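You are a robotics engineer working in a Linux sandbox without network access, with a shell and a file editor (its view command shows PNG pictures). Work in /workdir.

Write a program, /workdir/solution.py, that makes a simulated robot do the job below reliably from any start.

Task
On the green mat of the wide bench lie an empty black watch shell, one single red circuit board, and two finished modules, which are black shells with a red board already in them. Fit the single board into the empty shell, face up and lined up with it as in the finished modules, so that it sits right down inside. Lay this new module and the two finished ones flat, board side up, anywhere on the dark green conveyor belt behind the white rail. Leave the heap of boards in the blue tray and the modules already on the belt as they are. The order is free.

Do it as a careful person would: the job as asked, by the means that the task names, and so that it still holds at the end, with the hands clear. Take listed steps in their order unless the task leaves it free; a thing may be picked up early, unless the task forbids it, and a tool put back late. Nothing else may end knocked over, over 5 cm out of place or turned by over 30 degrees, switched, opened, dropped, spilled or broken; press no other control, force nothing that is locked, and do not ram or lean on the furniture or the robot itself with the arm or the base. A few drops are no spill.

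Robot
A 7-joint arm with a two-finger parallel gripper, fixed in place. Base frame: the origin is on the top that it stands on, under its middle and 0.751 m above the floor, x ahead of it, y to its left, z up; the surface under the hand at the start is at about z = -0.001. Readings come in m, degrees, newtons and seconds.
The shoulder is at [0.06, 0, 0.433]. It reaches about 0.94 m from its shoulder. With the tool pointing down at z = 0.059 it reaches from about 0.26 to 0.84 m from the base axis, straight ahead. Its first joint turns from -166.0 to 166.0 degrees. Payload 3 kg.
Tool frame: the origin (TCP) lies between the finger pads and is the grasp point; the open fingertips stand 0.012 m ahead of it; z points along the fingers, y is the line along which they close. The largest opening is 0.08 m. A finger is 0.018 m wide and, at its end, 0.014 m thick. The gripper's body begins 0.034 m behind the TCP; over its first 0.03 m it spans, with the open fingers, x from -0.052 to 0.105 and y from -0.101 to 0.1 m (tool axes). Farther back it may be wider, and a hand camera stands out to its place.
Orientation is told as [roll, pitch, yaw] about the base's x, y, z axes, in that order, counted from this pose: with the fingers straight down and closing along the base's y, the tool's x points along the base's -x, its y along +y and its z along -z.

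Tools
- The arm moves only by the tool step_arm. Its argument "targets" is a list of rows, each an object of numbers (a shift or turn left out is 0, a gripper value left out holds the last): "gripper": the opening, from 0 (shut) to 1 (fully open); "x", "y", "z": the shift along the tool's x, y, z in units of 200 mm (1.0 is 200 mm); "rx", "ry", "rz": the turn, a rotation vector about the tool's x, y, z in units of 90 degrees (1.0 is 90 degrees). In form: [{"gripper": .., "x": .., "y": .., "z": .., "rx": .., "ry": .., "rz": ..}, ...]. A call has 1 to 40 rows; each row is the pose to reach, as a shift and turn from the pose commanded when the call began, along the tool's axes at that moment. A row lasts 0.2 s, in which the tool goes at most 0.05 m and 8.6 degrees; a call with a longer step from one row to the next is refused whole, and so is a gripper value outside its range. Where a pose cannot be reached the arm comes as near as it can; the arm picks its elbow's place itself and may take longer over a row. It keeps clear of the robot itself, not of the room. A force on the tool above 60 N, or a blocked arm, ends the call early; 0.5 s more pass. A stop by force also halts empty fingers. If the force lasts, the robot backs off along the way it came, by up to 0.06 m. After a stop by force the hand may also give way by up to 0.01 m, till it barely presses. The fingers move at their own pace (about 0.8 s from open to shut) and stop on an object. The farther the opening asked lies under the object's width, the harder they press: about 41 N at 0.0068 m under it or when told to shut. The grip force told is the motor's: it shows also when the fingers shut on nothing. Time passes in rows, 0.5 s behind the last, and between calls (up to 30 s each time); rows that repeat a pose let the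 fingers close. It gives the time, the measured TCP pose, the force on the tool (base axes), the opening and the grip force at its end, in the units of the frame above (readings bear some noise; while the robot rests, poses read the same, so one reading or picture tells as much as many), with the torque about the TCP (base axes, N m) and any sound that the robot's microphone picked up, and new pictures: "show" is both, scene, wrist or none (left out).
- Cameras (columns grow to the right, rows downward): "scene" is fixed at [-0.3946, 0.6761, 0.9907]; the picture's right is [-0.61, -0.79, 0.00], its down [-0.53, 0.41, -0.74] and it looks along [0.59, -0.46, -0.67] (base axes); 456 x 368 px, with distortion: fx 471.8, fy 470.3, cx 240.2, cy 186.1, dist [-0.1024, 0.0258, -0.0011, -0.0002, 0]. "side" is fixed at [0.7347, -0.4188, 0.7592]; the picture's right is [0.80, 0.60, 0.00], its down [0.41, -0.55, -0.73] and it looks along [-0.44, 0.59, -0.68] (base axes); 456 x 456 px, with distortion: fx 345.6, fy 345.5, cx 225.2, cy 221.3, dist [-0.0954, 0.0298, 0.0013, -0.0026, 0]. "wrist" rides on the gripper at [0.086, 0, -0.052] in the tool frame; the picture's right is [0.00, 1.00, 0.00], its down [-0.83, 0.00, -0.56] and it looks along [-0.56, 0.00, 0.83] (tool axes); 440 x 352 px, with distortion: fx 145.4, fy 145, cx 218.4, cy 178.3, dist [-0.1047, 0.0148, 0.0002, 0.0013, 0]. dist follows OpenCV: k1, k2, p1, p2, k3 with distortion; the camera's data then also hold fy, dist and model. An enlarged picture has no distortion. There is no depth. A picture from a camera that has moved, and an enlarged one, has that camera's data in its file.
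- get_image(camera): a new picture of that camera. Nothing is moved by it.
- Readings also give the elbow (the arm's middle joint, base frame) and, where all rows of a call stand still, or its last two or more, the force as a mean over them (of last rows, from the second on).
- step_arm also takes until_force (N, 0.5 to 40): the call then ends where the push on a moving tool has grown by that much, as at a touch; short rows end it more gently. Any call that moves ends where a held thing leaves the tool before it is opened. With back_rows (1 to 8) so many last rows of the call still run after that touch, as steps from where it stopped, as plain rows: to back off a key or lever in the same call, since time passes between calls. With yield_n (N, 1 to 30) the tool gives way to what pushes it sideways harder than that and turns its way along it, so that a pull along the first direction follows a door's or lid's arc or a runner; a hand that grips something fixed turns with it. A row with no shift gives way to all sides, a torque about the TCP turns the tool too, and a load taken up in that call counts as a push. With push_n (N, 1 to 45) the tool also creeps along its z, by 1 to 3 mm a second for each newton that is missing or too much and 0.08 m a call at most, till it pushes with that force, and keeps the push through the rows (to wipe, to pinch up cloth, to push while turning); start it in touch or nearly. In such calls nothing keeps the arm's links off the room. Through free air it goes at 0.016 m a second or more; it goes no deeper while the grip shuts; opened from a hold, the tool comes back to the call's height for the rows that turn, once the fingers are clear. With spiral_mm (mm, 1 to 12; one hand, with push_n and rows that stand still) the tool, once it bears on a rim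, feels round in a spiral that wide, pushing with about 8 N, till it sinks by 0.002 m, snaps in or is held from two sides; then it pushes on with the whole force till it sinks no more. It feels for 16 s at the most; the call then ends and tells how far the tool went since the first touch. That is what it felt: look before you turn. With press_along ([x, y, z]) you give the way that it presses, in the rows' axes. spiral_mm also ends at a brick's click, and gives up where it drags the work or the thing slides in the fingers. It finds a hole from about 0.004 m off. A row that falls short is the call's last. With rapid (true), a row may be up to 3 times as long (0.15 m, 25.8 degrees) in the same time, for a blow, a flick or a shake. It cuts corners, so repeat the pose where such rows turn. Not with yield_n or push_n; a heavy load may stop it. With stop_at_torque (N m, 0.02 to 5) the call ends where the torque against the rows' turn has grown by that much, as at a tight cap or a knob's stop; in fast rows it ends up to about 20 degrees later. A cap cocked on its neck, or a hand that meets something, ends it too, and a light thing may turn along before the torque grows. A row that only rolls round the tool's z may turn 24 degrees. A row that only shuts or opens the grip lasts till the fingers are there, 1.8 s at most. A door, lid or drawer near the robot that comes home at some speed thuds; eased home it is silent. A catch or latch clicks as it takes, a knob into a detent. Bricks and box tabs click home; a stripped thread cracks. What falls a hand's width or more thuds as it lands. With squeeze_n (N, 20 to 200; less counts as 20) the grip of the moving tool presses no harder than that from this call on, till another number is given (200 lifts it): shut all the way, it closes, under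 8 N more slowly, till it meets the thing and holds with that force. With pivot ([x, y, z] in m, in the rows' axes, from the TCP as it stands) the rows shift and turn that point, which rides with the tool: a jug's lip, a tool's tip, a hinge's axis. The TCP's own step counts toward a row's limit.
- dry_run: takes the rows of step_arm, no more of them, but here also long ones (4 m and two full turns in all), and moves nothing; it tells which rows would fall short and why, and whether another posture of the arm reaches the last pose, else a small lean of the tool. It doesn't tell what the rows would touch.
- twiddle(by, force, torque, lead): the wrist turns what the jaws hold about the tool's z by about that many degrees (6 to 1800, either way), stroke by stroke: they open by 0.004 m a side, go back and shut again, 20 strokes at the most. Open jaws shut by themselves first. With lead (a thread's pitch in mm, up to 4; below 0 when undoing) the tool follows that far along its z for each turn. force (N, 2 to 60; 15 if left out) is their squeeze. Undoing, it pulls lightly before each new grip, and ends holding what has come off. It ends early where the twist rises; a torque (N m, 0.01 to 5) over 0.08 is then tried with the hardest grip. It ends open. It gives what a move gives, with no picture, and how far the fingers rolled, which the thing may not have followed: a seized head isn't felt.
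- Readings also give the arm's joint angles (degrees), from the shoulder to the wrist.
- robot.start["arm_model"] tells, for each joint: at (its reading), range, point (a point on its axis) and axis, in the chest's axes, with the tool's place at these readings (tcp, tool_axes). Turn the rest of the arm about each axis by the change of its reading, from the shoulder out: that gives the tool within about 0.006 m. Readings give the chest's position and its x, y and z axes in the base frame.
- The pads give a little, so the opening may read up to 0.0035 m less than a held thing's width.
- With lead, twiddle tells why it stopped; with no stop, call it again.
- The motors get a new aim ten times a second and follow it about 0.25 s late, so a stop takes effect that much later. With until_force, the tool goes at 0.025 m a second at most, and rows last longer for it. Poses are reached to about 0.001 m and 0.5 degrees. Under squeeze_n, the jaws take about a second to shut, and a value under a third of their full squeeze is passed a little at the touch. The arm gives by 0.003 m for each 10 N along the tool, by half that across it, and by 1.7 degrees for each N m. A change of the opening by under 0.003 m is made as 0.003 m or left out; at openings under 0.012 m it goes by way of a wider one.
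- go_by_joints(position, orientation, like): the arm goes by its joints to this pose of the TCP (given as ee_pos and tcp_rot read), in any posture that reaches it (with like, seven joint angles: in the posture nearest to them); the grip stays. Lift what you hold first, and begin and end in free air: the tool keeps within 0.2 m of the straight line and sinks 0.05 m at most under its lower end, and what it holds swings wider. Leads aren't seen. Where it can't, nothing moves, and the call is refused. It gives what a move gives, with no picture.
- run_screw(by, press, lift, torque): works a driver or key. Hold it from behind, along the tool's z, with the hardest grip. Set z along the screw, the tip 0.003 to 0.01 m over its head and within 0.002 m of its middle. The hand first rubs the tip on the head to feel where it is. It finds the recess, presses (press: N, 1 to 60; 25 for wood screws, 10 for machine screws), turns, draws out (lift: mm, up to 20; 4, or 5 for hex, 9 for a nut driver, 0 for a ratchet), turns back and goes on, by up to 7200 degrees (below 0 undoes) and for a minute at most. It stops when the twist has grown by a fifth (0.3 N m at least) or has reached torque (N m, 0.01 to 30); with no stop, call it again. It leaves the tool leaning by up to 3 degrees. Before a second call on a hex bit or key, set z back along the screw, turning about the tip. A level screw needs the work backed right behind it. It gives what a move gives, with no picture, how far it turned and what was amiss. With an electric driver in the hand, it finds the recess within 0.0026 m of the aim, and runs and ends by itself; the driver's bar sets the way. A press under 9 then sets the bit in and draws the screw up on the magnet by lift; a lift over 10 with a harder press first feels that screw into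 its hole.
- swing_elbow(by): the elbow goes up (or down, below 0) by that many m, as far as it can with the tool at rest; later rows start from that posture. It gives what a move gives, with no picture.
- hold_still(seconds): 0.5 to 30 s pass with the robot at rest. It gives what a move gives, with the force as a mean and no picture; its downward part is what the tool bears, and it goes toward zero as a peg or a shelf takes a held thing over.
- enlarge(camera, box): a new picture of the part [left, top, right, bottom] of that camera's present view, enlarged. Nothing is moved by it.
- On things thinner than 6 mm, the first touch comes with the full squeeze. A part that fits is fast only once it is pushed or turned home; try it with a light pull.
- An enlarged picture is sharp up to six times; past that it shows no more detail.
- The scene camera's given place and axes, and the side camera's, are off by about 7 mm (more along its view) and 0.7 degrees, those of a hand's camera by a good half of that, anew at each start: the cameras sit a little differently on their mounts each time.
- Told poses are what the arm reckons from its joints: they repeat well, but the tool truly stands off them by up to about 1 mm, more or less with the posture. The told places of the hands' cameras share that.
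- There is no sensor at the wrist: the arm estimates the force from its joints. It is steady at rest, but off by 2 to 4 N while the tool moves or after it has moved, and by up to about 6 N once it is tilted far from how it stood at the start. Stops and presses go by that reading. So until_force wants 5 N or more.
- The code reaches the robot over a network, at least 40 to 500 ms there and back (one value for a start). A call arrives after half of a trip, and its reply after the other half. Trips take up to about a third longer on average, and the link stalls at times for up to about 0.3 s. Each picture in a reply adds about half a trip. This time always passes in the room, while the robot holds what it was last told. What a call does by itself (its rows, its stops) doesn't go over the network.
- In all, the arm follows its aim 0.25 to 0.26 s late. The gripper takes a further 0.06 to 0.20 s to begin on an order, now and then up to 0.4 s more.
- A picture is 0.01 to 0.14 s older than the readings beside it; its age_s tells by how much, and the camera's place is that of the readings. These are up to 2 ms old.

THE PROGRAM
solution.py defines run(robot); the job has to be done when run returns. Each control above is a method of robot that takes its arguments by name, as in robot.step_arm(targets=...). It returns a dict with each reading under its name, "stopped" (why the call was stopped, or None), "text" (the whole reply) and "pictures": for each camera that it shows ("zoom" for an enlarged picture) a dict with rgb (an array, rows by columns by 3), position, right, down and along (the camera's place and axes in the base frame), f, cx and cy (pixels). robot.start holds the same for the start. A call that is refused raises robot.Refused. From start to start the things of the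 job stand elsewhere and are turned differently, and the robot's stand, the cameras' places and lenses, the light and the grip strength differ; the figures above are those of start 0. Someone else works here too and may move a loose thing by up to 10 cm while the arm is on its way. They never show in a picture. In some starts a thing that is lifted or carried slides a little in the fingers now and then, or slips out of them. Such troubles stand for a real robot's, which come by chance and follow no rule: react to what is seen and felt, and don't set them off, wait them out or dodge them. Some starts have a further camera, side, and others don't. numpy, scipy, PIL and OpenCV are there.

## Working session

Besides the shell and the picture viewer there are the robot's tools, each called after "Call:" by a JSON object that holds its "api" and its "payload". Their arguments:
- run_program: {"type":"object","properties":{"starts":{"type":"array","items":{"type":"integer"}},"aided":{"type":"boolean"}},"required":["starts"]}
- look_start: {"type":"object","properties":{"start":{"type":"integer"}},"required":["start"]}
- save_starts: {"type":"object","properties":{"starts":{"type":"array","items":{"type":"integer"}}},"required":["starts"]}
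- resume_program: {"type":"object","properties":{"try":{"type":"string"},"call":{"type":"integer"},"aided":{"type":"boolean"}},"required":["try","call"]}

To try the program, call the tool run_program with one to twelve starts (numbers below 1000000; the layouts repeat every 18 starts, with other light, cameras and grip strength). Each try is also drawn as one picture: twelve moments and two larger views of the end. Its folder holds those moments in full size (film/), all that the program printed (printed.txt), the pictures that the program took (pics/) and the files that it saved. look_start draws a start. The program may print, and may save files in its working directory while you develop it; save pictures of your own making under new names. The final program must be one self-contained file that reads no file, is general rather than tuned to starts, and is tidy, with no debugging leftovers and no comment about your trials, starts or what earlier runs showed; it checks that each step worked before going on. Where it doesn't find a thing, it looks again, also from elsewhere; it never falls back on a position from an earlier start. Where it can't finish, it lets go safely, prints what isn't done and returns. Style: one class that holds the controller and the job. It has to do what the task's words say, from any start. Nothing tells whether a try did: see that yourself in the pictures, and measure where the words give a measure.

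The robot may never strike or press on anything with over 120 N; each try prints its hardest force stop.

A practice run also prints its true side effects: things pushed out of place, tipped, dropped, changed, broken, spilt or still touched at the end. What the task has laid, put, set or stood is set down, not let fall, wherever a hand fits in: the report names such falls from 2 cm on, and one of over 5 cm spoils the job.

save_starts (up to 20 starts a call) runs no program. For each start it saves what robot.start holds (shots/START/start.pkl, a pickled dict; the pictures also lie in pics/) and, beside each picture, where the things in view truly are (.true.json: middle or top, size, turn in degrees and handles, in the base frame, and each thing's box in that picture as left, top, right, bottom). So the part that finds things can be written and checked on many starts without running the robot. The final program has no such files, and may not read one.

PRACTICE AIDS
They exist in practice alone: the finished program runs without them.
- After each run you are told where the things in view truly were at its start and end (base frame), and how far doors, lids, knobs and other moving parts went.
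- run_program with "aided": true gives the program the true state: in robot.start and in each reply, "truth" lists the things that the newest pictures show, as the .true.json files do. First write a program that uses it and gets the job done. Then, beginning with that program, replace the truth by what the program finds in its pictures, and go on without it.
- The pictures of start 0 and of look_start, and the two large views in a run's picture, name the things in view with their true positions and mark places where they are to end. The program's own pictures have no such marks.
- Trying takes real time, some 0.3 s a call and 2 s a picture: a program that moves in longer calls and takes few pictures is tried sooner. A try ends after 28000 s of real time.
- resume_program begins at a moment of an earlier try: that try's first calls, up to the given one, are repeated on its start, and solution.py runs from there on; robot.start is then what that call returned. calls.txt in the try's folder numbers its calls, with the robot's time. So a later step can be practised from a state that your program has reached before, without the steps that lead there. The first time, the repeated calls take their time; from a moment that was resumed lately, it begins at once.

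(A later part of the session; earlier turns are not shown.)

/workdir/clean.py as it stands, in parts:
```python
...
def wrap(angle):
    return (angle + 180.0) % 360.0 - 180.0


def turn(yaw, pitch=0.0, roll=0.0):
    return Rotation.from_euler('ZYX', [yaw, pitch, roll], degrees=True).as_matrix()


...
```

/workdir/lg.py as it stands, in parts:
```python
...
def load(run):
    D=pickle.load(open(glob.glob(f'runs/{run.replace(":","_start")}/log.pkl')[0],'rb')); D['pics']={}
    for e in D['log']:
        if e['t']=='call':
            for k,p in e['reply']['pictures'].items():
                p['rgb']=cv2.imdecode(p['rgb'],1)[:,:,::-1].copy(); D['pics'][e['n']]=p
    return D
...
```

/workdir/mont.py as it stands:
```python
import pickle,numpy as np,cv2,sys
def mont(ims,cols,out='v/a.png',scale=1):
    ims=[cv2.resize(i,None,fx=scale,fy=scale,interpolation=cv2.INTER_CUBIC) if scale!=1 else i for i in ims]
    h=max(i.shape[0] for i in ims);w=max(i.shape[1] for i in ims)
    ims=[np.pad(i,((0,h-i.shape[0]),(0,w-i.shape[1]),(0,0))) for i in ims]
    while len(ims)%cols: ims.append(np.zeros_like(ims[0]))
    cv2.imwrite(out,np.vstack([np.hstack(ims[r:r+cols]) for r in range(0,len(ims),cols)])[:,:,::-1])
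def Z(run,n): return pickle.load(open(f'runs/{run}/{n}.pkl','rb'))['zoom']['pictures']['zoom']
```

Call:
{"api": "run_program", "payload": {"starts": [30,35,58,59,62,69,70,74], "aided": true}}

```text
start 30: the program ran to its end; ended at 290 s after 172 calls; force stops 0; side effects: none; picture: runs/023_start30/film.png
truly, at the start (base frame, m): wet-glued red circuit board middle [0.452, -0.391, 0.0], turned -83.0 degrees; work shell top [0.54, -0.242, 0.0], turned 63.0 degrees; black watch shell middle [0.54, -0.242, 0.0], turned 63.0 degrees; green conveyor belt middle [0.829, -0.285, -0.043], turned -83.0 degrees; wet-glued watch module middle [0.41, -0.229, 0.0], turned -97.0 degrees; cured watch module middle [0.219, -0.445, 0.0], turned -71.0 degrees; heaped red circuit board middle [0.505, 0.102, 0.075], turned -105.0 degrees; heaped red circuit board middle [0.528, 0.052, 0.074], turned -152.0 degrees; heaped red circuit board middle [0.543, 0.059, 0.077], turned 66.0 degrees; heaped red circuit board middle [0.534, 0.05, 0.076], turned 8.0 degrees; heaped red circuit board middle [0.502, 0.093, 0.067], turned 20.0 degrees; heaped red circuit board middle [0.487, 0.136, 0.073], turned 28.0 degrees; heaped red circuit board middle [0.528, 0.08, 0.066], turned -32.0 degrees; heaped red circuit board middle [0.49, 0.025, 0.076], turned -121.0 degrees; heaped red circuit board middle [0.538, 0.042, 0.07], turned 176.0 degrees; heaped red circuit board middle [0.488, 0.073, 0.064], turned 128.0 degrees
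truly, at the end (base frame, m): wet-glued red circuit board middle [0.708, -0.285, -0.001], turned 6.0 degrees; work shell top [0.696, -0.294, -0.004], turned 6.0 degrees; black watch shell middle [0.696, -0.294, -0.004], turned 6.0 degrees; green conveyor belt middle [0.829, -0.285, -0.043], turned -83.0 degrees; wet-glued watch module middle [0.707, -0.222, -0.004], turned -174.0 degrees; cured watch module middle [0.704, -0.368, -0.004], turned 6.0 degrees; black watch module middle [0.693, -0.321, 0.406], turned -91.0 degrees; fitted red circuit board middle [0.701, -0.333, 0.406], turned -91.0 degrees; fitted red circuit board middle [0.686, -0.398, 0.404], turned -96.0 degrees; black watch module middle [0.698, -0.284, 0.402], turned -2.0 degrees; black watch module middle [0.695, -0.385, 0.402], turned -96.0 degrees; red circuit board middle [0.701, -0.274, 0.425], turned 120.0 degrees; red circuit board middle [0.702, -0.335, 0.429], turned 66.0 degrees; fitted red circuit board middle [0.709, -0.277, 0.413], turned -2.0 degrees; black watch module middle [0.726, -0.32, 0.409], turned -88.0 degrees; fitted red circuit board middle [0.723, -0.335, 0.408], turned -88.0 degrees
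truly, parts that move: slide table of the press slides from 0 (shut) to 75 (open) mm: 0 at the start, 0 to 0 on the way, 0 at the end; ram of the press slides from 0 (shut) to 41 (open) mm: 0 at the start, 0 to 0 on the way, 0 at the end; press lever turns from 0 (shut) to 88 (open) degrees: -0 at the start, -0 to -0 on the way, -0 at the end
wall 384 cpu 25

start 35: the program ran to its end; ended at 659 s after 410 calls; force stops 0; side effects: cured module/cap came off; picture: runs/023_start35/film.png
truly, at the start (base frame, m): wet-glued red circuit board middle [0.455, 0.261, 0.001], turned -93.0 degrees; work shell top [0.575, 0.417, 0.001], turned 1.0 degrees; black watch shell middle [0.575, 0.417, 0.002], turned 1.0 degrees; green conveyor belt middle [0.845, 0.301, -0.042], turned -93.0 degrees; wet-glued watch module middle [0.442, 0.429, 0.002], turned -107.0 degrees; cured watch module middle [0.216, 0.249, 0.002], turned -81.0 degrees; lid of the hard case middle [0.714, -0.044, 0.415], turned to -0.0 degrees (shut 0.0, open 150.0); black phone middle [0.728, 0.075, 0.404], turned -97.0 degrees; press lever middle [0.267, 0.009, 0.259], turned to -0.0 degrees (shut 0.0, open 88.0); module tester plug middle [0.434, -0.346, 0.052], turned -93.0 degrees; fitted red circuit board middle [0.688, 0.087, 0.0], turned 135.0 degrees; black watch module middle [0.702, 0.082, -0.002], turned 135.0 degrees; yellow jar lid middle [0.818, 0.061, 0.428], turned -85.0 degrees; ram of the press middle [0.232, 0.047, 0.153], slid to 0.0 (shut 0.0, open 0.041); black watch module middle [0.734, 0.163, 0.404], turned -15.0 degrees; empty water bottle middle [0.819, -0.135, 0.511], turned -153.0 degrees
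truly, at the end (base frame, m): wet-glued red circuit board middle [0.733, 0.337, 0.0], turned -3.0 degrees; work shell top [0.72, 0.33, -0.003], turned -4.0 degrees; black watch shell middle [0.72, 0.33, -0.002], turned -4.0 degrees; green conveyor belt middle [0.845, 0.301, -0.042], turned -93.0 degrees; wet-glued watch module middle [0.735, 0.254, -0.002], turned 177.0 degrees; cured watch module middle [0.717, 0.196, 0.0], turned -163.0 degrees; heaped red circuit board middle [0.418, 0.644, 0.082], turned -36.0 degrees; heaped red circuit board middle [0.467, 0.655, 0.071], turned 10.0 degrees; heaped red circuit board middle [0.509, 0.65, 0.068], turned -151.0 degrees; heaped red circuit board middle [0.416, 0.659, 0.086], turned 69.0 degrees; heaped red circuit board middle [0.341, 0.652, 0.064], turned -111.0 degrees; heaped red circuit board middle [0.48, 0.661, 0.064], turned 5.0 degrees; heaped red circuit board middle [0.471, 0.655, 0.06], turned 65.0 degrees; heaped red circuit board middle [0.406, 0.665, 0.061], turned -36.0 degrees; wet-glued red circuit board middle [0.721, 0.247, 0.0], turned 177.0 degrees; heaped red circuit board middle [0.405, 0.666, 0.066], turned -179.0 degrees
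truly, parts that move: lid of the hard case turns from 0 (shut) to 150 (open) degrees: -0 at the start, -0 to -0 on the way, -0 at the end; press lever turns from 0 (shut) to 88 (open) degrees: -0 at the start, -0 to -0 on the way, -0 at the end; ram of the press slides from 0 (shut) to 41 (open) mm: 0 at the start, 0 to 0 on the way, 0 at the end; slide table of the press slides from 0 (shut) to 75 (open) mm: 0 at the start, 0 to 0 on the way, 0 at the end; socket rail switch turns from 0 (shut) to 90 (open) degrees: 90 at the start, 90 to 90 on the way, 90 at the end
Trouble: a part slipped out of the fingers.
Trouble: a part slipped out of the fingers.
Trouble: a part is missing.
Trouble: a part is missing.
Trouble: a part is missing.
Trouble: the board is not in its shell.
Trouble: a part is missing.
Trouble: a part is missing.
Not done: the loose board was not seen to sit right down in the shell.
Not done: 2 of 3 modules are laid on the belt, and 1 parts were last seen off it.
wall 674 cpu 52

start 58: the program ran to its end; ended at 243 s after 179 calls; force stops 0; side effects: none; picture: runs/023_start58/film.png
truly, at the start (base frame, m): wet-glued red circuit board middle [0.432, 0.206, 0.003], turned -39.0 degrees; work shell top [0.364, 0.382, 0.003], turned 65.0 degrees; black watch shell middle [0.364, 0.382, 0.003], turned 65.0 degrees; green conveyor belt middle [0.624, 0.548, -0.04], turned -39.0 degrees; wet-glued watch module middle [0.288, 0.291, 0.003], turned -53.0 degrees; cured watch module middle [0.305, 0.003, 0.003], turned -27.0 degrees; heaped red circuit board middle [0.094, 0.495, 0.08], turned -175.0 degrees; heaped red circuit board middle [0.136, 0.494, 0.09], turned 93.0 degrees; heaped red circuit board middle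 [0.165, 0.527, 0.079], turned -76.0 degrees; heaped red circuit board middle [0.112, 0.541, 0.069], turned 72.0 degrees; heaped red circuit board middle [0.121, 0.592, 0.078], turned -60.0 degrees; heaped red circuit board middle [0.156, 0.512, 0.075], turned 71.0 degrees; heaped red circuit board middle [0.103, 0.499, 0.069], turned -158.0 degrees; heaped red circuit board middle [0.076, 0.474, 0.078], turned -17.0 degrees; heaped red circuit board middle [0.108, 0.494, 0.069], turned -179.0 degrees; heaped red circuit board middle [0.079, 0.463, 0.081], turned -63.0 degrees
truly, at the end (base frame, m): wet-glued red circuit board middle [0.503, 0.497, 0.002], turned 51.0 degrees; work shell top [0.5, 0.482, -0.001], turned 51.0 degrees; black watch shell middle [0.5, 0.482, -0.001], turned 51.0 degrees; green conveyor belt middle [0.624, 0.548, -0.04], turned -39.0 degrees; wet-glued watch module middle [0.567, 0.453, -0.001], turned -129.0 degrees; cured watch module middle [0.439, 0.533, -0.001], turned 51.0 degrees; black watch module middle [0.553, 0.425, 0.409], turned -46.0 degrees; black watch module middle [0.53, 0.455, 0.405], turned 42.0 degrees; red circuit board middle [0.526, 0.465, 0.428], turned 165.0 degrees; fitted red circuit board middle [0.567, 0.422, 0.409], turned -46.0 degrees; fitted red circuit board middle [0.534, 0.468, 0.416], turned 42.0 degrees; fitted red circuit board middle [0.602, 0.366, 0.407], turned -51.0 degrees; black watch module middle [0.599, 0.381, 0.405], turned -51.0 degrees; red circuit board middle [0.569, 0.422, 0.432], turned 111.0 degrees; light blue tray middle [0.434, 0.548, 0.422], turned -51.0 degrees; black watch module middle [0.576, 0.45, 0.412], turned -43.0 degrees
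truly, parts that move: slide table of the press slides from 0 (shut) to 75 (open) mm: 0 at the start, 0 to 0 on the way, 0 at the end; ram of the press slides from 0 (shut) to 41 (open) mm: 0 at the start, 0 to 0 on the way, 0 at the end; press lever turns from 0 (shut) to 88 (open) degrees: -0 at the start, -0 to -0 on the way, -0 at the end
wall 324 cpu 23

start 59: the program ran to its end; ended at 426 s after 294 calls; force stops 0; side effects: none; picture: runs/023_start59/film.png
truly, at the start (base frame, m): wet-glued red circuit board middle [0.524, -0.047, 0.002], turned -136.0 degrees; work shell top [0.753, -0.037, 0.002], turned 60.0 degrees; black watch shell middle [0.753, -0.037, 0.002], turned 60.0 degrees; green conveyor belt middle [0.837, -0.283, -0.041], turned -136.0 degrees; wet-glued watch module middle [0.629, 0.085, 0.002], turned -150.0 degrees; cured watch module middle [0.341, 0.106, 0.002], turned -124.0 degrees; press lever middle [0.215, -0.104, 0.26], turned to -0.0 degrees (shut 0.0, open 88.0); black hard case middle [0.507, -0.447, 0.405], turned -171.0 degrees; lid of the hard case middle [0.507, -0.447, 0.417], turned to -0.0 degrees (shut 0.0, open 150.0); black door fob middle [0.503, -0.458, 0.424], turned -161.0 degrees; ram of the press middle [0.215, -0.052, 0.154], slid to 0.0 (shut 0.0, open 0.041); probe clamp of the tester middle [0.029, -0.27, 0.133], turned to 105.0 degrees (shut 0.0, open 105.0); black phone middle [0.598, -0.37, 0.405], turned -140.0 degrees; module tester plug middle [0.096, -0.478, 0.053], turned -136.0 degrees; black watch module middle [0.663, -0.309, 0.404], turned -58.0 degrees; fitted red circuit board middle [0.657, -0.289, 0.424], turned -118.0 degrees
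truly, at the end (base frame, m): wet-glued red circuit board middle [0.762, -0.195, 0.001], turned -47.0 degrees; work shell top [0.748, -0.19, -0.002], turned -48.0 degrees; black watch shell middle [0.748, -0.19, -0.002], turned -48.0 degrees; green conveyor belt middle [0.837, -0.283, -0.041], turned -136.0 degrees; wet-glued watch module middle [0.647, -0.304, -0.002], turned 132.0 degrees; cured watch module middle [0.704, -0.255, -0.002], turned 133.0 degrees; black watch module middle [0.726, -0.196, 0.408], turned -144.0 degrees; fitted red circuit board middle [0.721, -0.21, 0.408], turned -144.0 degrees; fitted red circuit board middle [0.66, -0.237, 0.406], turned -149.0 degrees; black watch module middle [0.759, -0.177, 0.404], turned -55.0 degrees; black watch module middle [0.676, -0.236, 0.404], turned -149.0 degrees; red circuit board middle [0.769, -0.174, 0.427], turned 67.0 degrees; red circuit board middle [0.721, -0.212, 0.431], turned 13.0 degrees; fitted red circuit board middle [0.771, -0.183, 0.415], turned -55.0 degrees; black watch module middle [0.747, -0.222, 0.411], turned -141.0 degrees; fitted red circuit board middle [0.733, -0.229, 0.41], turned -141.0 degrees
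truly, parts that move: press lever turns from 0 (shut) to 88 (open) degrees: -0 at the start, -0 to -0 on the way, -0 at the end; lid of the hard case turns from 0 (shut) to 150 (open) degrees: -0 at the start, -0 to -0 on the way, -0 at the end; ram of the press slides from 0 (shut) to 41 (open) mm: 0 at the start, 0 to 0 on the way, 0 at the end; probe clamp of the tester turns from 0 (shut) to 105 (open) degrees: 105 at the start, 105 to 105 on the way, 105 at the end; slide table of the press slides from 0 (shut) to 75 (open) mm: 0 at the start, 0 to 0 on the way, 0 at the end
Trouble: a part slipped out of the fingers.
Trouble: a part slipped out of the fingers.
Trouble: a part slipped out of the fingers.
Trouble: a part slipped out of the fingers.
wall 494 cpu 31

start 62: the program ran to its end; ended at 512 s after 414 calls; force stops 0; side effects: bench module/cap came off; picture: runs/023_start62/film.png
truly, at the start (base frame, m): wet-glued red circuit board middle [0.453, 0.146, -0.005], turned -46.0 degrees; work shell top [0.439, 0.315, -0.005], turned -123.0 degrees; black watch shell middle [0.439, 0.315, -0.004], turned -123.0 degrees; green conveyor belt middle [0.69, 0.459, -0.048], turned -46.0 degrees; wet-glued watch module middle [0.322, 0.25, -0.004], turned -60.0 degrees; cured watch module middle [0.3, -0.038, -0.004], turned -34.0 degrees; heaped red circuit board middle [0.157, 0.478, 0.072], turned 177.0 degrees; heaped red circuit board middle [0.199, 0.471, 0.083], turned 85.0 degrees; heaped red circuit board middle [0.138, 0.448, 0.073], turned -71.0 degrees; heaped red circuit board middle [0.137, 0.459, 0.07], turned -25.0 degrees; heaped red circuit board middle [0.232, 0.5, 0.071], turned -84.0 degrees; heaped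 red circuit board middle [0.171, 0.475, 0.061], turned 173.0 degrees; heaped red circuit board middle [0.221, 0.486, 0.067], turned 63.0 degrees; heaped red circuit board middle [0.167, 0.481, 0.061], turned -166.0 degrees; heaped red circuit board middle [0.182, 0.521, 0.061], turned 64.0 degrees; heaped red circuit board middle [0.106, 0.478, 0.063], turned 169.0 degrees
truly, at the end (base frame, m): wet-glued red circuit board middle [0.566, 0.399, -0.006], turned -137.0 degrees; work shell top [0.57, 0.413, -0.009], turned -137.0 degrees; black watch shell middle [0.57, 0.413, -0.008], turned -137.0 degrees; green conveyor belt middle [0.69, 0.459, -0.048], turned -46.0 degrees; wet-glued watch module middle [0.356, 0.278, 0.001], turned -47.0 degrees; cured watch module middle [0.606, 0.349, -0.008], turned 44.0 degrees; wet-glued red circuit board middle [0.363, 0.259, -0.002], turned -54.0 degrees; heaped red circuit board middle [0.206, 0.45, 0.062], turned -103.0 degrees; heaped red circuit board middle [0.148, 0.379, 0.076], turned 11.0 degrees; heaped red circuit board middle [0.173, 0.423, 0.065], turned 57.0 degrees; heaped red circuit board middle [0.176, 0.426, 0.054], turned 112.0 degrees; bonded red circuit board middle [0.61, 0.364, -0.006], turned 44.0 degrees; heaped red circuit board middle [0.136, 0.388, 0.08], turned 116.0 degrees; heaped red circuit board middle [0.278, 0.504, 0.06], turned -7.0 degrees; heaped red circuit board middle [0.125, 0.385, 0.055], turned 11.0 degrees; heaped red circuit board middle [0.148, 0.426, 0.046], turned -125.0 degrees
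truly, parts that move: slide table of the press slides from 0 (shut) to 75 (open) mm: 0 at the start, 0 to 0 on the way, 0 at the end; ram of the press slides from 0 (shut) to 41 (open) mm: 0 at the start, 0 to 0 on the way, 0 at the end; press lever turns from 0 (shut) to 88 (open) degrees: -0 at the start, -0 to -0 on the way, -0 at the end
Trouble: a part slipped out of the fingers.
Trouble: a part is missing.
Trouble: a part is missing.
Trouble: a part is missing.
Trouble: a part is missing.
Trouble: a part is missing.
Trouble: a part is missing.
Trouble: a part is missing.
Trouble: a part is missing.
Not done: the loose board was not seen to sit right down in the shell.
Not done: 2 of 3 modules are laid on the belt, and 1 parts were last seen off it.
wall 675 cpu 60

start 69: the program ran to its end; ended at 257 s after 173 calls; force stops 0; side effects: none; picture: runs/023_start69/film.png
truly, at the start (base frame, m): wet-glued red circuit board middle [0.414, 0.311, -0.001], turned -91.0 degrees; work shell top [0.526, 0.434, -0.001], turned -156.0 degrees; black watch shell middle [0.526, 0.434, -0.001], turned -156.0 degrees; green conveyor belt middle [0.802, 0.367, -0.044], turned -91.0 degrees; wet-glued watch module middle [0.394, 0.478, -0.001], turned -105.0 degrees; cured watch module middle [0.176, 0.288, -0.001], turned -79.0 degrees; bonded red circuit board middle [0.186, 0.277, 0.002], turned -79.0 degrees; heaped red circuit board middle [0.268, 0.701, 0.047], turned -100.0 degrees; heaped red circuit board middle [0.284, 0.696, 0.062], turned -109.0 degrees; heaped red circuit board middle [0.257, 0.725, 0.067], turned -76.0 degrees; heaped red circuit board middle [0.287, 0.72, 0.073], turned -39.0 degrees; heaped red circuit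 board middle [0.264, 0.719, 0.044], turned -154.0 degrees; heaped red circuit board middle [0.286, 0.712, 0.073], turned -31.0 degrees; ram of the press middle [0.2, 0.088, 0.151], slid to 0.0 (shut 0.0, open 0.041); heaped red circuit board middle [0.278, 0.733, 0.057], turned 56.0 degrees; heaped red circuit board middle [0.322, 0.72, 0.074], turned 176.0 degrees
truly, at the end (base frame, m): wet-glued red circuit board middle [0.678, 0.363, -0.002], turned 178.0 degrees; work shell top [0.691, 0.37, -0.005], turned 178.0 degrees; black watch shell middle [0.691, 0.37, -0.005], turned 178.0 degrees; green conveyor belt middle [0.802, 0.367, -0.044], turned -91.0 degrees; wet-glued watch module middle [0.689, 0.295, -0.005], turned 178.0 degrees; cured watch module middle [0.686, 0.22, -0.005], turned 178.0 degrees; black watch module middle [0.661, 0.349, 0.405], turned -98.0 degrees; fitted red circuit board middle [0.668, 0.336, 0.405], turned -98.0 degrees; fitted red circuit board middle [0.644, 0.274, 0.403], turned -103.0 degrees; black watch module middle [0.671, 0.386, 0.401], turned -10.0 degrees; black watch module middle [0.655, 0.286, 0.401], turned -103.0 degrees; red circuit board middle [0.676, 0.395, 0.424], turned 112.0 degrees; red circuit board middle [0.669, 0.335, 0.428], turned 59.0 degrees; black watch module middle [0.695, 0.346, 0.408], turned -96.0 degrees; fitted red circuit board middle [0.69, 0.331, 0.407], turned -96.0 degrees; black watch module middle [0.698, 0.354, 0.421], turned -49.0 degrees
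truly, parts that move: ram of the press slides from 0 (shut) to 41 (open) mm: 0 at the start, 0 to 0 on the way, 0 at the end; press lever turns from 0 (shut) to 88 (open) degrees: -0 at the start, -0 to -0 on the way, -0 at the end; slide table of the press slides from 0 (shut) to 75 (open) mm: 0 at the start, 0 to 0 on the way, 0 at the end
wall 314 cpu 24

start 70: the program ran to its end; ended at 336 s after 215 calls; force stops 0; side effects: none; picture: runs/023_start70/film.png
truly, at the start (base frame, m): wet-glued red circuit board middle [0.449, 0.174, -0.004], turned -40.0 degrees; work shell top [0.437, 0.327, -0.005], turned -38.0 degrees; black watch shell middle [0.437, 0.327, -0.004], turned -38.0 degrees; green conveyor belt middle [0.651, 0.51, -0.048], turned -40.0 degrees; wet-glued watch module middle [0.307, 0.264, -0.004], turned -54.0 degrees; cured watch module middle [0.316, -0.024, -0.004], turned -28.0 degrees; heaped red circuit board middle [0.108, 0.382, 0.08], turned 122.0 degrees; heaped red circuit board middle [0.121, 0.374, 0.076], turned 17.0 degrees; heaped red circuit board middle [0.162, 0.472, 0.083], turned 91.0 degrees; heaped red circuit board middle [0.141, 0.421, 0.066], turned 63.0 degrees; heaped red circuit board middle [0.069, 0.406, 0.084], turned -173.0 degrees; heaped red circuit board middle [0.085, 0.386, 0.069], turned 166.0 degrees; heaped red circuit board middle [0.104, 0.442, 0.073], turned -65.0 degrees; heaped red circuit board middle [0.144, 0.424, 0.054], turned 118.0 degrees; heaped red circuit board middle [0.12, 0.474, 0.073], turned -177.0 degrees; heaped red circuit board middle [0.145, 0.435, 0.058], turned 58.0 degrees
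truly, at the end (base frame, m): wet-glued red circuit board middle [0.553, 0.431, -0.006], turned -130.0 degrees; work shell top [0.556, 0.446, -0.009], turned -131.0 degrees; black watch shell middle [0.556, 0.446, -0.008], turned -131.0 degrees; green conveyor belt middle [0.651, 0.51, -0.048], turned -40.0 degrees; wet-glued watch module middle [0.498, 0.495, -0.008], turned -130.0 degrees; cured watch module middle [0.602, 0.383, -0.008], turned 50.0 degrees; black watch module middle [0.576, 0.39, 0.402], turned -48.0 degrees; fitted red circuit board middle [0.591, 0.387, 0.402], turned -48.0 degrees; black watch module middle [0.555, 0.421, 0.398], turned 41.0 degrees; red circuit board middle [0.55, 0.431, 0.421], turned 163.0 degrees; fitted red circuit board middle [0.624, 0.33, 0.4], turned -53.0 degrees; black watch module middle [0.622, 0.345, 0.398], turned -53.0 degrees; fitted red circuit board middle [0.559, 0.434, 0.409], turned 41.0 degrees; red circuit board middle [0.593, 0.387, 0.425], turned 109.0 degrees; black watch module middle [0.6, 0.414, 0.405], turned -45.0 degrees; black watch module middle [0.596, 0.421, 0.418], turned 2.0 degrees
truly, parts that move: slide table of the press slides from 0 (shut) to 75 (open) mm: 0 at the start, 0 to 0 on the way, 0 at the end; ram of the press slides from 0 (shut) to 41 (open) mm: 0 at the start, 0 to 0 on the way, 0 at the end; press lever turns from 0 (shut) to 88 (open) degrees: -0 at the start, -0 to -0 on the way, -0 at the end
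Trouble: a part slipped out of the fingers.
wall 444 cpu 26

start 74: the program ran to its end; ended at 277 s after 191 calls; force stops 0; side effects: none; picture: runs/023_start74/film.png
truly, at the start (base frame, m): wet-glued red circuit board middle [0.524, -0.046, 0.002], turned -136.0 degrees; work shell top [0.728, 0.005, 0.002], turned -110.0 degrees; black watch shell middle [0.728, 0.005, 0.002], turned -110.0 degrees; green conveyor belt middle [0.838, -0.28, -0.041], turned -136.0 degrees; wet-glued watch module middle [0.627, 0.086, 0.002], turned -150.0 degrees; cured watch module middle [0.339, 0.106, 0.002], turned -124.0 degrees; black hard case middle [0.509, -0.446, 0.404], turned -171.0 degrees; lid of the hard case middle [0.509, -0.446, 0.416], turned to -0.0 degrees (shut 0.0, open 150.0); black door fob middle [0.506, -0.456, 0.422], turned -161.0 degrees; press lever middle [0.215, -0.105, 0.259], turned to -0.0 degrees (shut 0.0, open 88.0); black phone middle [0.599, -0.368, 0.404], turned -140.0 degrees; empty water bottle middle [0.525, -0.584, 0.511], turned 164.0 degrees; black watch module middle [0.663, -0.307, 0.404], turned -57.0 degrees; yellow jar lid middle [0.656, -0.439, 0.429], turned -128.0 degrees; fitted red circuit board middle [0.658, -0.287, 0.424], turned -118.0 degrees; black watch module middle [0.667, -0.327, 0.421], turned 45.0 degrees
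truly, at the end (base frame, m): wet-glued red circuit board middle [0.754, -0.192, 0.0], turned 133.0 degrees; work shell top [0.769, -0.196, -0.002], turned 134.0 degrees; black watch shell middle [0.769, -0.196, -0.002], turned 134.0 degrees; green conveyor belt middle [0.838, -0.28, -0.041], turned -136.0 degrees; wet-glued watch module middle [0.715, -0.248, -0.002], turned 134.0 degrees; cured watch module middle [0.66, -0.3, -0.002], turned 133.0 degrees; black watch module middle [0.726, -0.194, 0.408], turned -143.0 degrees; fitted red circuit board middle [0.721, -0.207, 0.408], turned -143.0 degrees; black watch module middle [0.759, -0.175, 0.404], turned -55.0 degrees; fitted red circuit board middle [0.661, -0.235, 0.406], turned -148.0 degrees; red circuit board middle [0.769, -0.172, 0.427], turned 67.0 degrees; black watch module middle [0.677, -0.234, 0.404], turned -148.0 degrees; red circuit board middle [0.721, -0.209, 0.431], turned 14.0 degrees; fitted red circuit board middle [0.771, -0.18, 0.415], turned -55.0 degrees; black watch module middle [0.747, -0.219, 0.411], turned -141.0 degrees; fitted red circuit board middle [0.733, -0.227, 0.409], turned -141.0 degrees
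truly, parts that move: lid of the hard case turns from 0 (shut) to 150 (open) degrees: -0 at the start, -0 to -0 on the way, -0 at the end; press lever turns from 0 (shut) to 88 (open) degrees: -0 at the start, -0 to -0 on the way, -0 at the end; ram of the press slides from 0 (shut) to 41 (open) mm: 0 at the start, 0 to 0 on the way, 0 at the end; probe clamp of the tester turns from 0 (shut) to 105 (open) degrees: 105 at the start, 105 to 105 on the way, 105 at the end; slide table of the press slides from 0 (shut) to 75 (open) mm: 0 at the start, 0 to 0 on the way, 0 at the end
wall 328 cpu 23
```

```bash
cd /workdir && cat > t_slip.py <<'E'
import pickle,glob,sys,numpy as np
import clean as C
for d in sorted(sum((glob.glob(f'runs/{p}*/log.pkl') for p in sys.argv[1:]),[])):
    L=pickle.load(open(d,'rb'))['log']; prev=None; held=None; t0=0; f0=0
    for k,e in enumerate(L):
        if e['t']=='fn' and e['state']['held'] is not None: held=e['state']['held']; mat=e['state']['mat']
        if e['t']!='call' or 'ee_pos' not in e['reply']: continue
        r=e['reply']
        if e['ctx'][-1]=='jaws' and r['finger_force']>10: t0=r['time']; f0=r['finger_force']
        if 'left the tool' in str(r['stopped']):
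            dp=np.array(r['ee_pos'])-prev['ee_pos']; dp=C.turn(r['tcp_rot'][2]).T@dp; dy=C.wrap(r['tcp_rot'][2]-prev['tcp_rot'][2])
            print(d.split('/')[1].replace('_start',':'),e['n'],'M' if prev['opening']>.025 else 'b','h%.0f'%held[3],'z%.0f'%((r['ee_pos'][2]-mat-C.TIPS)*1e3),'t%.0f'%(r['time']-t0),'f%.0f'%f0,'d',*(dp*1e3).round().astype(int),'%.0f'%dy,'o%.1f'%(r['opening']*1e3),r.get('heard') or '')
        prev=r
E
python t_slip.py 009 010 014 016 021 023 | grep ' M '; python lg.py 023:62 0 400 | grep -A12 "left the" | cut -c1-150 | head -14
```

```text
009:0 96 M h-0 z26 t5 f32 d 1 -50 -1 -48 o20.0 
009:1 78 M h-8 z26 t1 f29 d 0 0 26 0 o0.0 
009:1 104 M h0 z25 t4 f29 d -21 26 -1 0 o0.0 
009:3 180 M h-180 z26 t2 f36 d 0 1 26 0 o19.9 
009:3 202 M h-180 z26 t2 f30 d 0 0 26 0 o22.0 
010:11 142 M h-180 z26 t8 f23 d 150 -150 1 -76 o0.0 
010:15 160 M h180 z26 t8 f32 d 85 -164 -1 -64 o0.0 
010:7 125 M h-180 z25 t4 f32 d 18 -24 0 0 o18.1 
014:23 131 M h180 z38 t1 f35 d -1 -1 38 0 o25.9 
014:24 104 M h180 z38 t6 f31 d -44 -33 -1 -72 o5.4 
014:24 187 M h180 z37 t6 f31 d 57 -1 -1 -0 o15.0 
014:4 107 M h-0 z36 t7 f34 d 116 3 -2 0 o0.9 
014:4 141 M h0 z37 t6 f34 d 44 3 -1 0 o0.0 
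014:4 233 M h0 z37 t8 f34 d 62 4 -1 0 o0.0 
016:11 130 M h179 z38 t5 f23 d 105 -131 0 -76 o0.0 
021:32 127 M h-180 z38 t3 f35 d -17 -33 1 -16 o0.0 
021:32 186 M h180 z38 t8 f34 d 57 -149 1 -52 o0.0 
021:49 105 M h179 z33 t8 f28 d 178 -12 -5 0 o8.6 
023:35 221 M h180 z32 t12 f33 d 187 -13 -6 -0 o0.0 pop
023:59 105 M h-0 z38 t7 f32 d -34 -79 1 -85 o0.0 
023:59 164 M h180 z38 t6 f34 d 96 -159 0 -75 o16.2 
023:59 192 M h180 z35 t6 f33 d 122 -2 -3 -0 o14.4 
023:59 225 M h180 z38 t9 f34 d 132 -124 1 -66 o9.7 
023:62 125 M h180 z38 t4 f31 d 71 -12 0 -57 o6.1 pop
023:70 171 M h-0 z38 t11 f37 d 118 4 -1 0 o0.0 
125 t179 step deliver/travel  [369.8 299.8 41.7|63.4 0.2 0.1] o6.1 F [0 0 0] q357 [  9 -55  23]  stopped in row 9: the held thing left the tool; the c
   125 deliver  -> raised a part slipped out of the fingers 
   125 work  -> raised a part slipped out of the fingers 
126 t180 step release/jaws  [369.7 300.0 41.7|63.4 0.2 0.2] o16.3 F [0 0 0] q357 [  9 -55  23]   
127 t181 step release/rise  [369.3 300.2 29.8|63.5 0.1 0.2] o16.3 F [1 1 0] q357 [  7 -56  24]   
128 t182 step overhead/travel  [368.5 223.8 29.2|63.4 0.0 0.2] o16.3 F [0 0 1] q357 [ -5 -64  26]   
129 t185 step survey/overhead  [366.9 224.3 400.3|36.0 -0.1 0.1] o16.3 F [1 2 0] q357 [ 39  24 -20]   
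130 t186 step survey/overhead  [356.1 207.8 399.6|35.2 0.1 -0.2] o16.3 F [2 1 1] q357 [ 37  25 -20]   
137 t192 step survey/overhead  [356.3 207.3 399.9|-45.4 -0.2 -0.2] o16.3 F [0 1 1] q357 [38 26 59]   
141 t198 step survey/overhead  [356.3 207.7 400.3|99.6 -0.2 0.0] o16.3 F [0 0 0] q357 [ 10   7 -70]   
142 t199 step survey/overhead  [356.2 206.8 400.1|125.0 0.0 -0.4] o16.3 F [0 1 0] q357 [  6   4 -93]   
146 t203 step survey/overhead  [459.1 98.5 400.6|53.6 0.2 0.1] o16.3 F [0 1 1] q357 [  6   3 -42]   
154 t208 step survey/overhead  [251.4 316.3 398.9|18.6 -0.1 -0.2] o16.3 F [0 0 1] q357 [37 24 21]   
```

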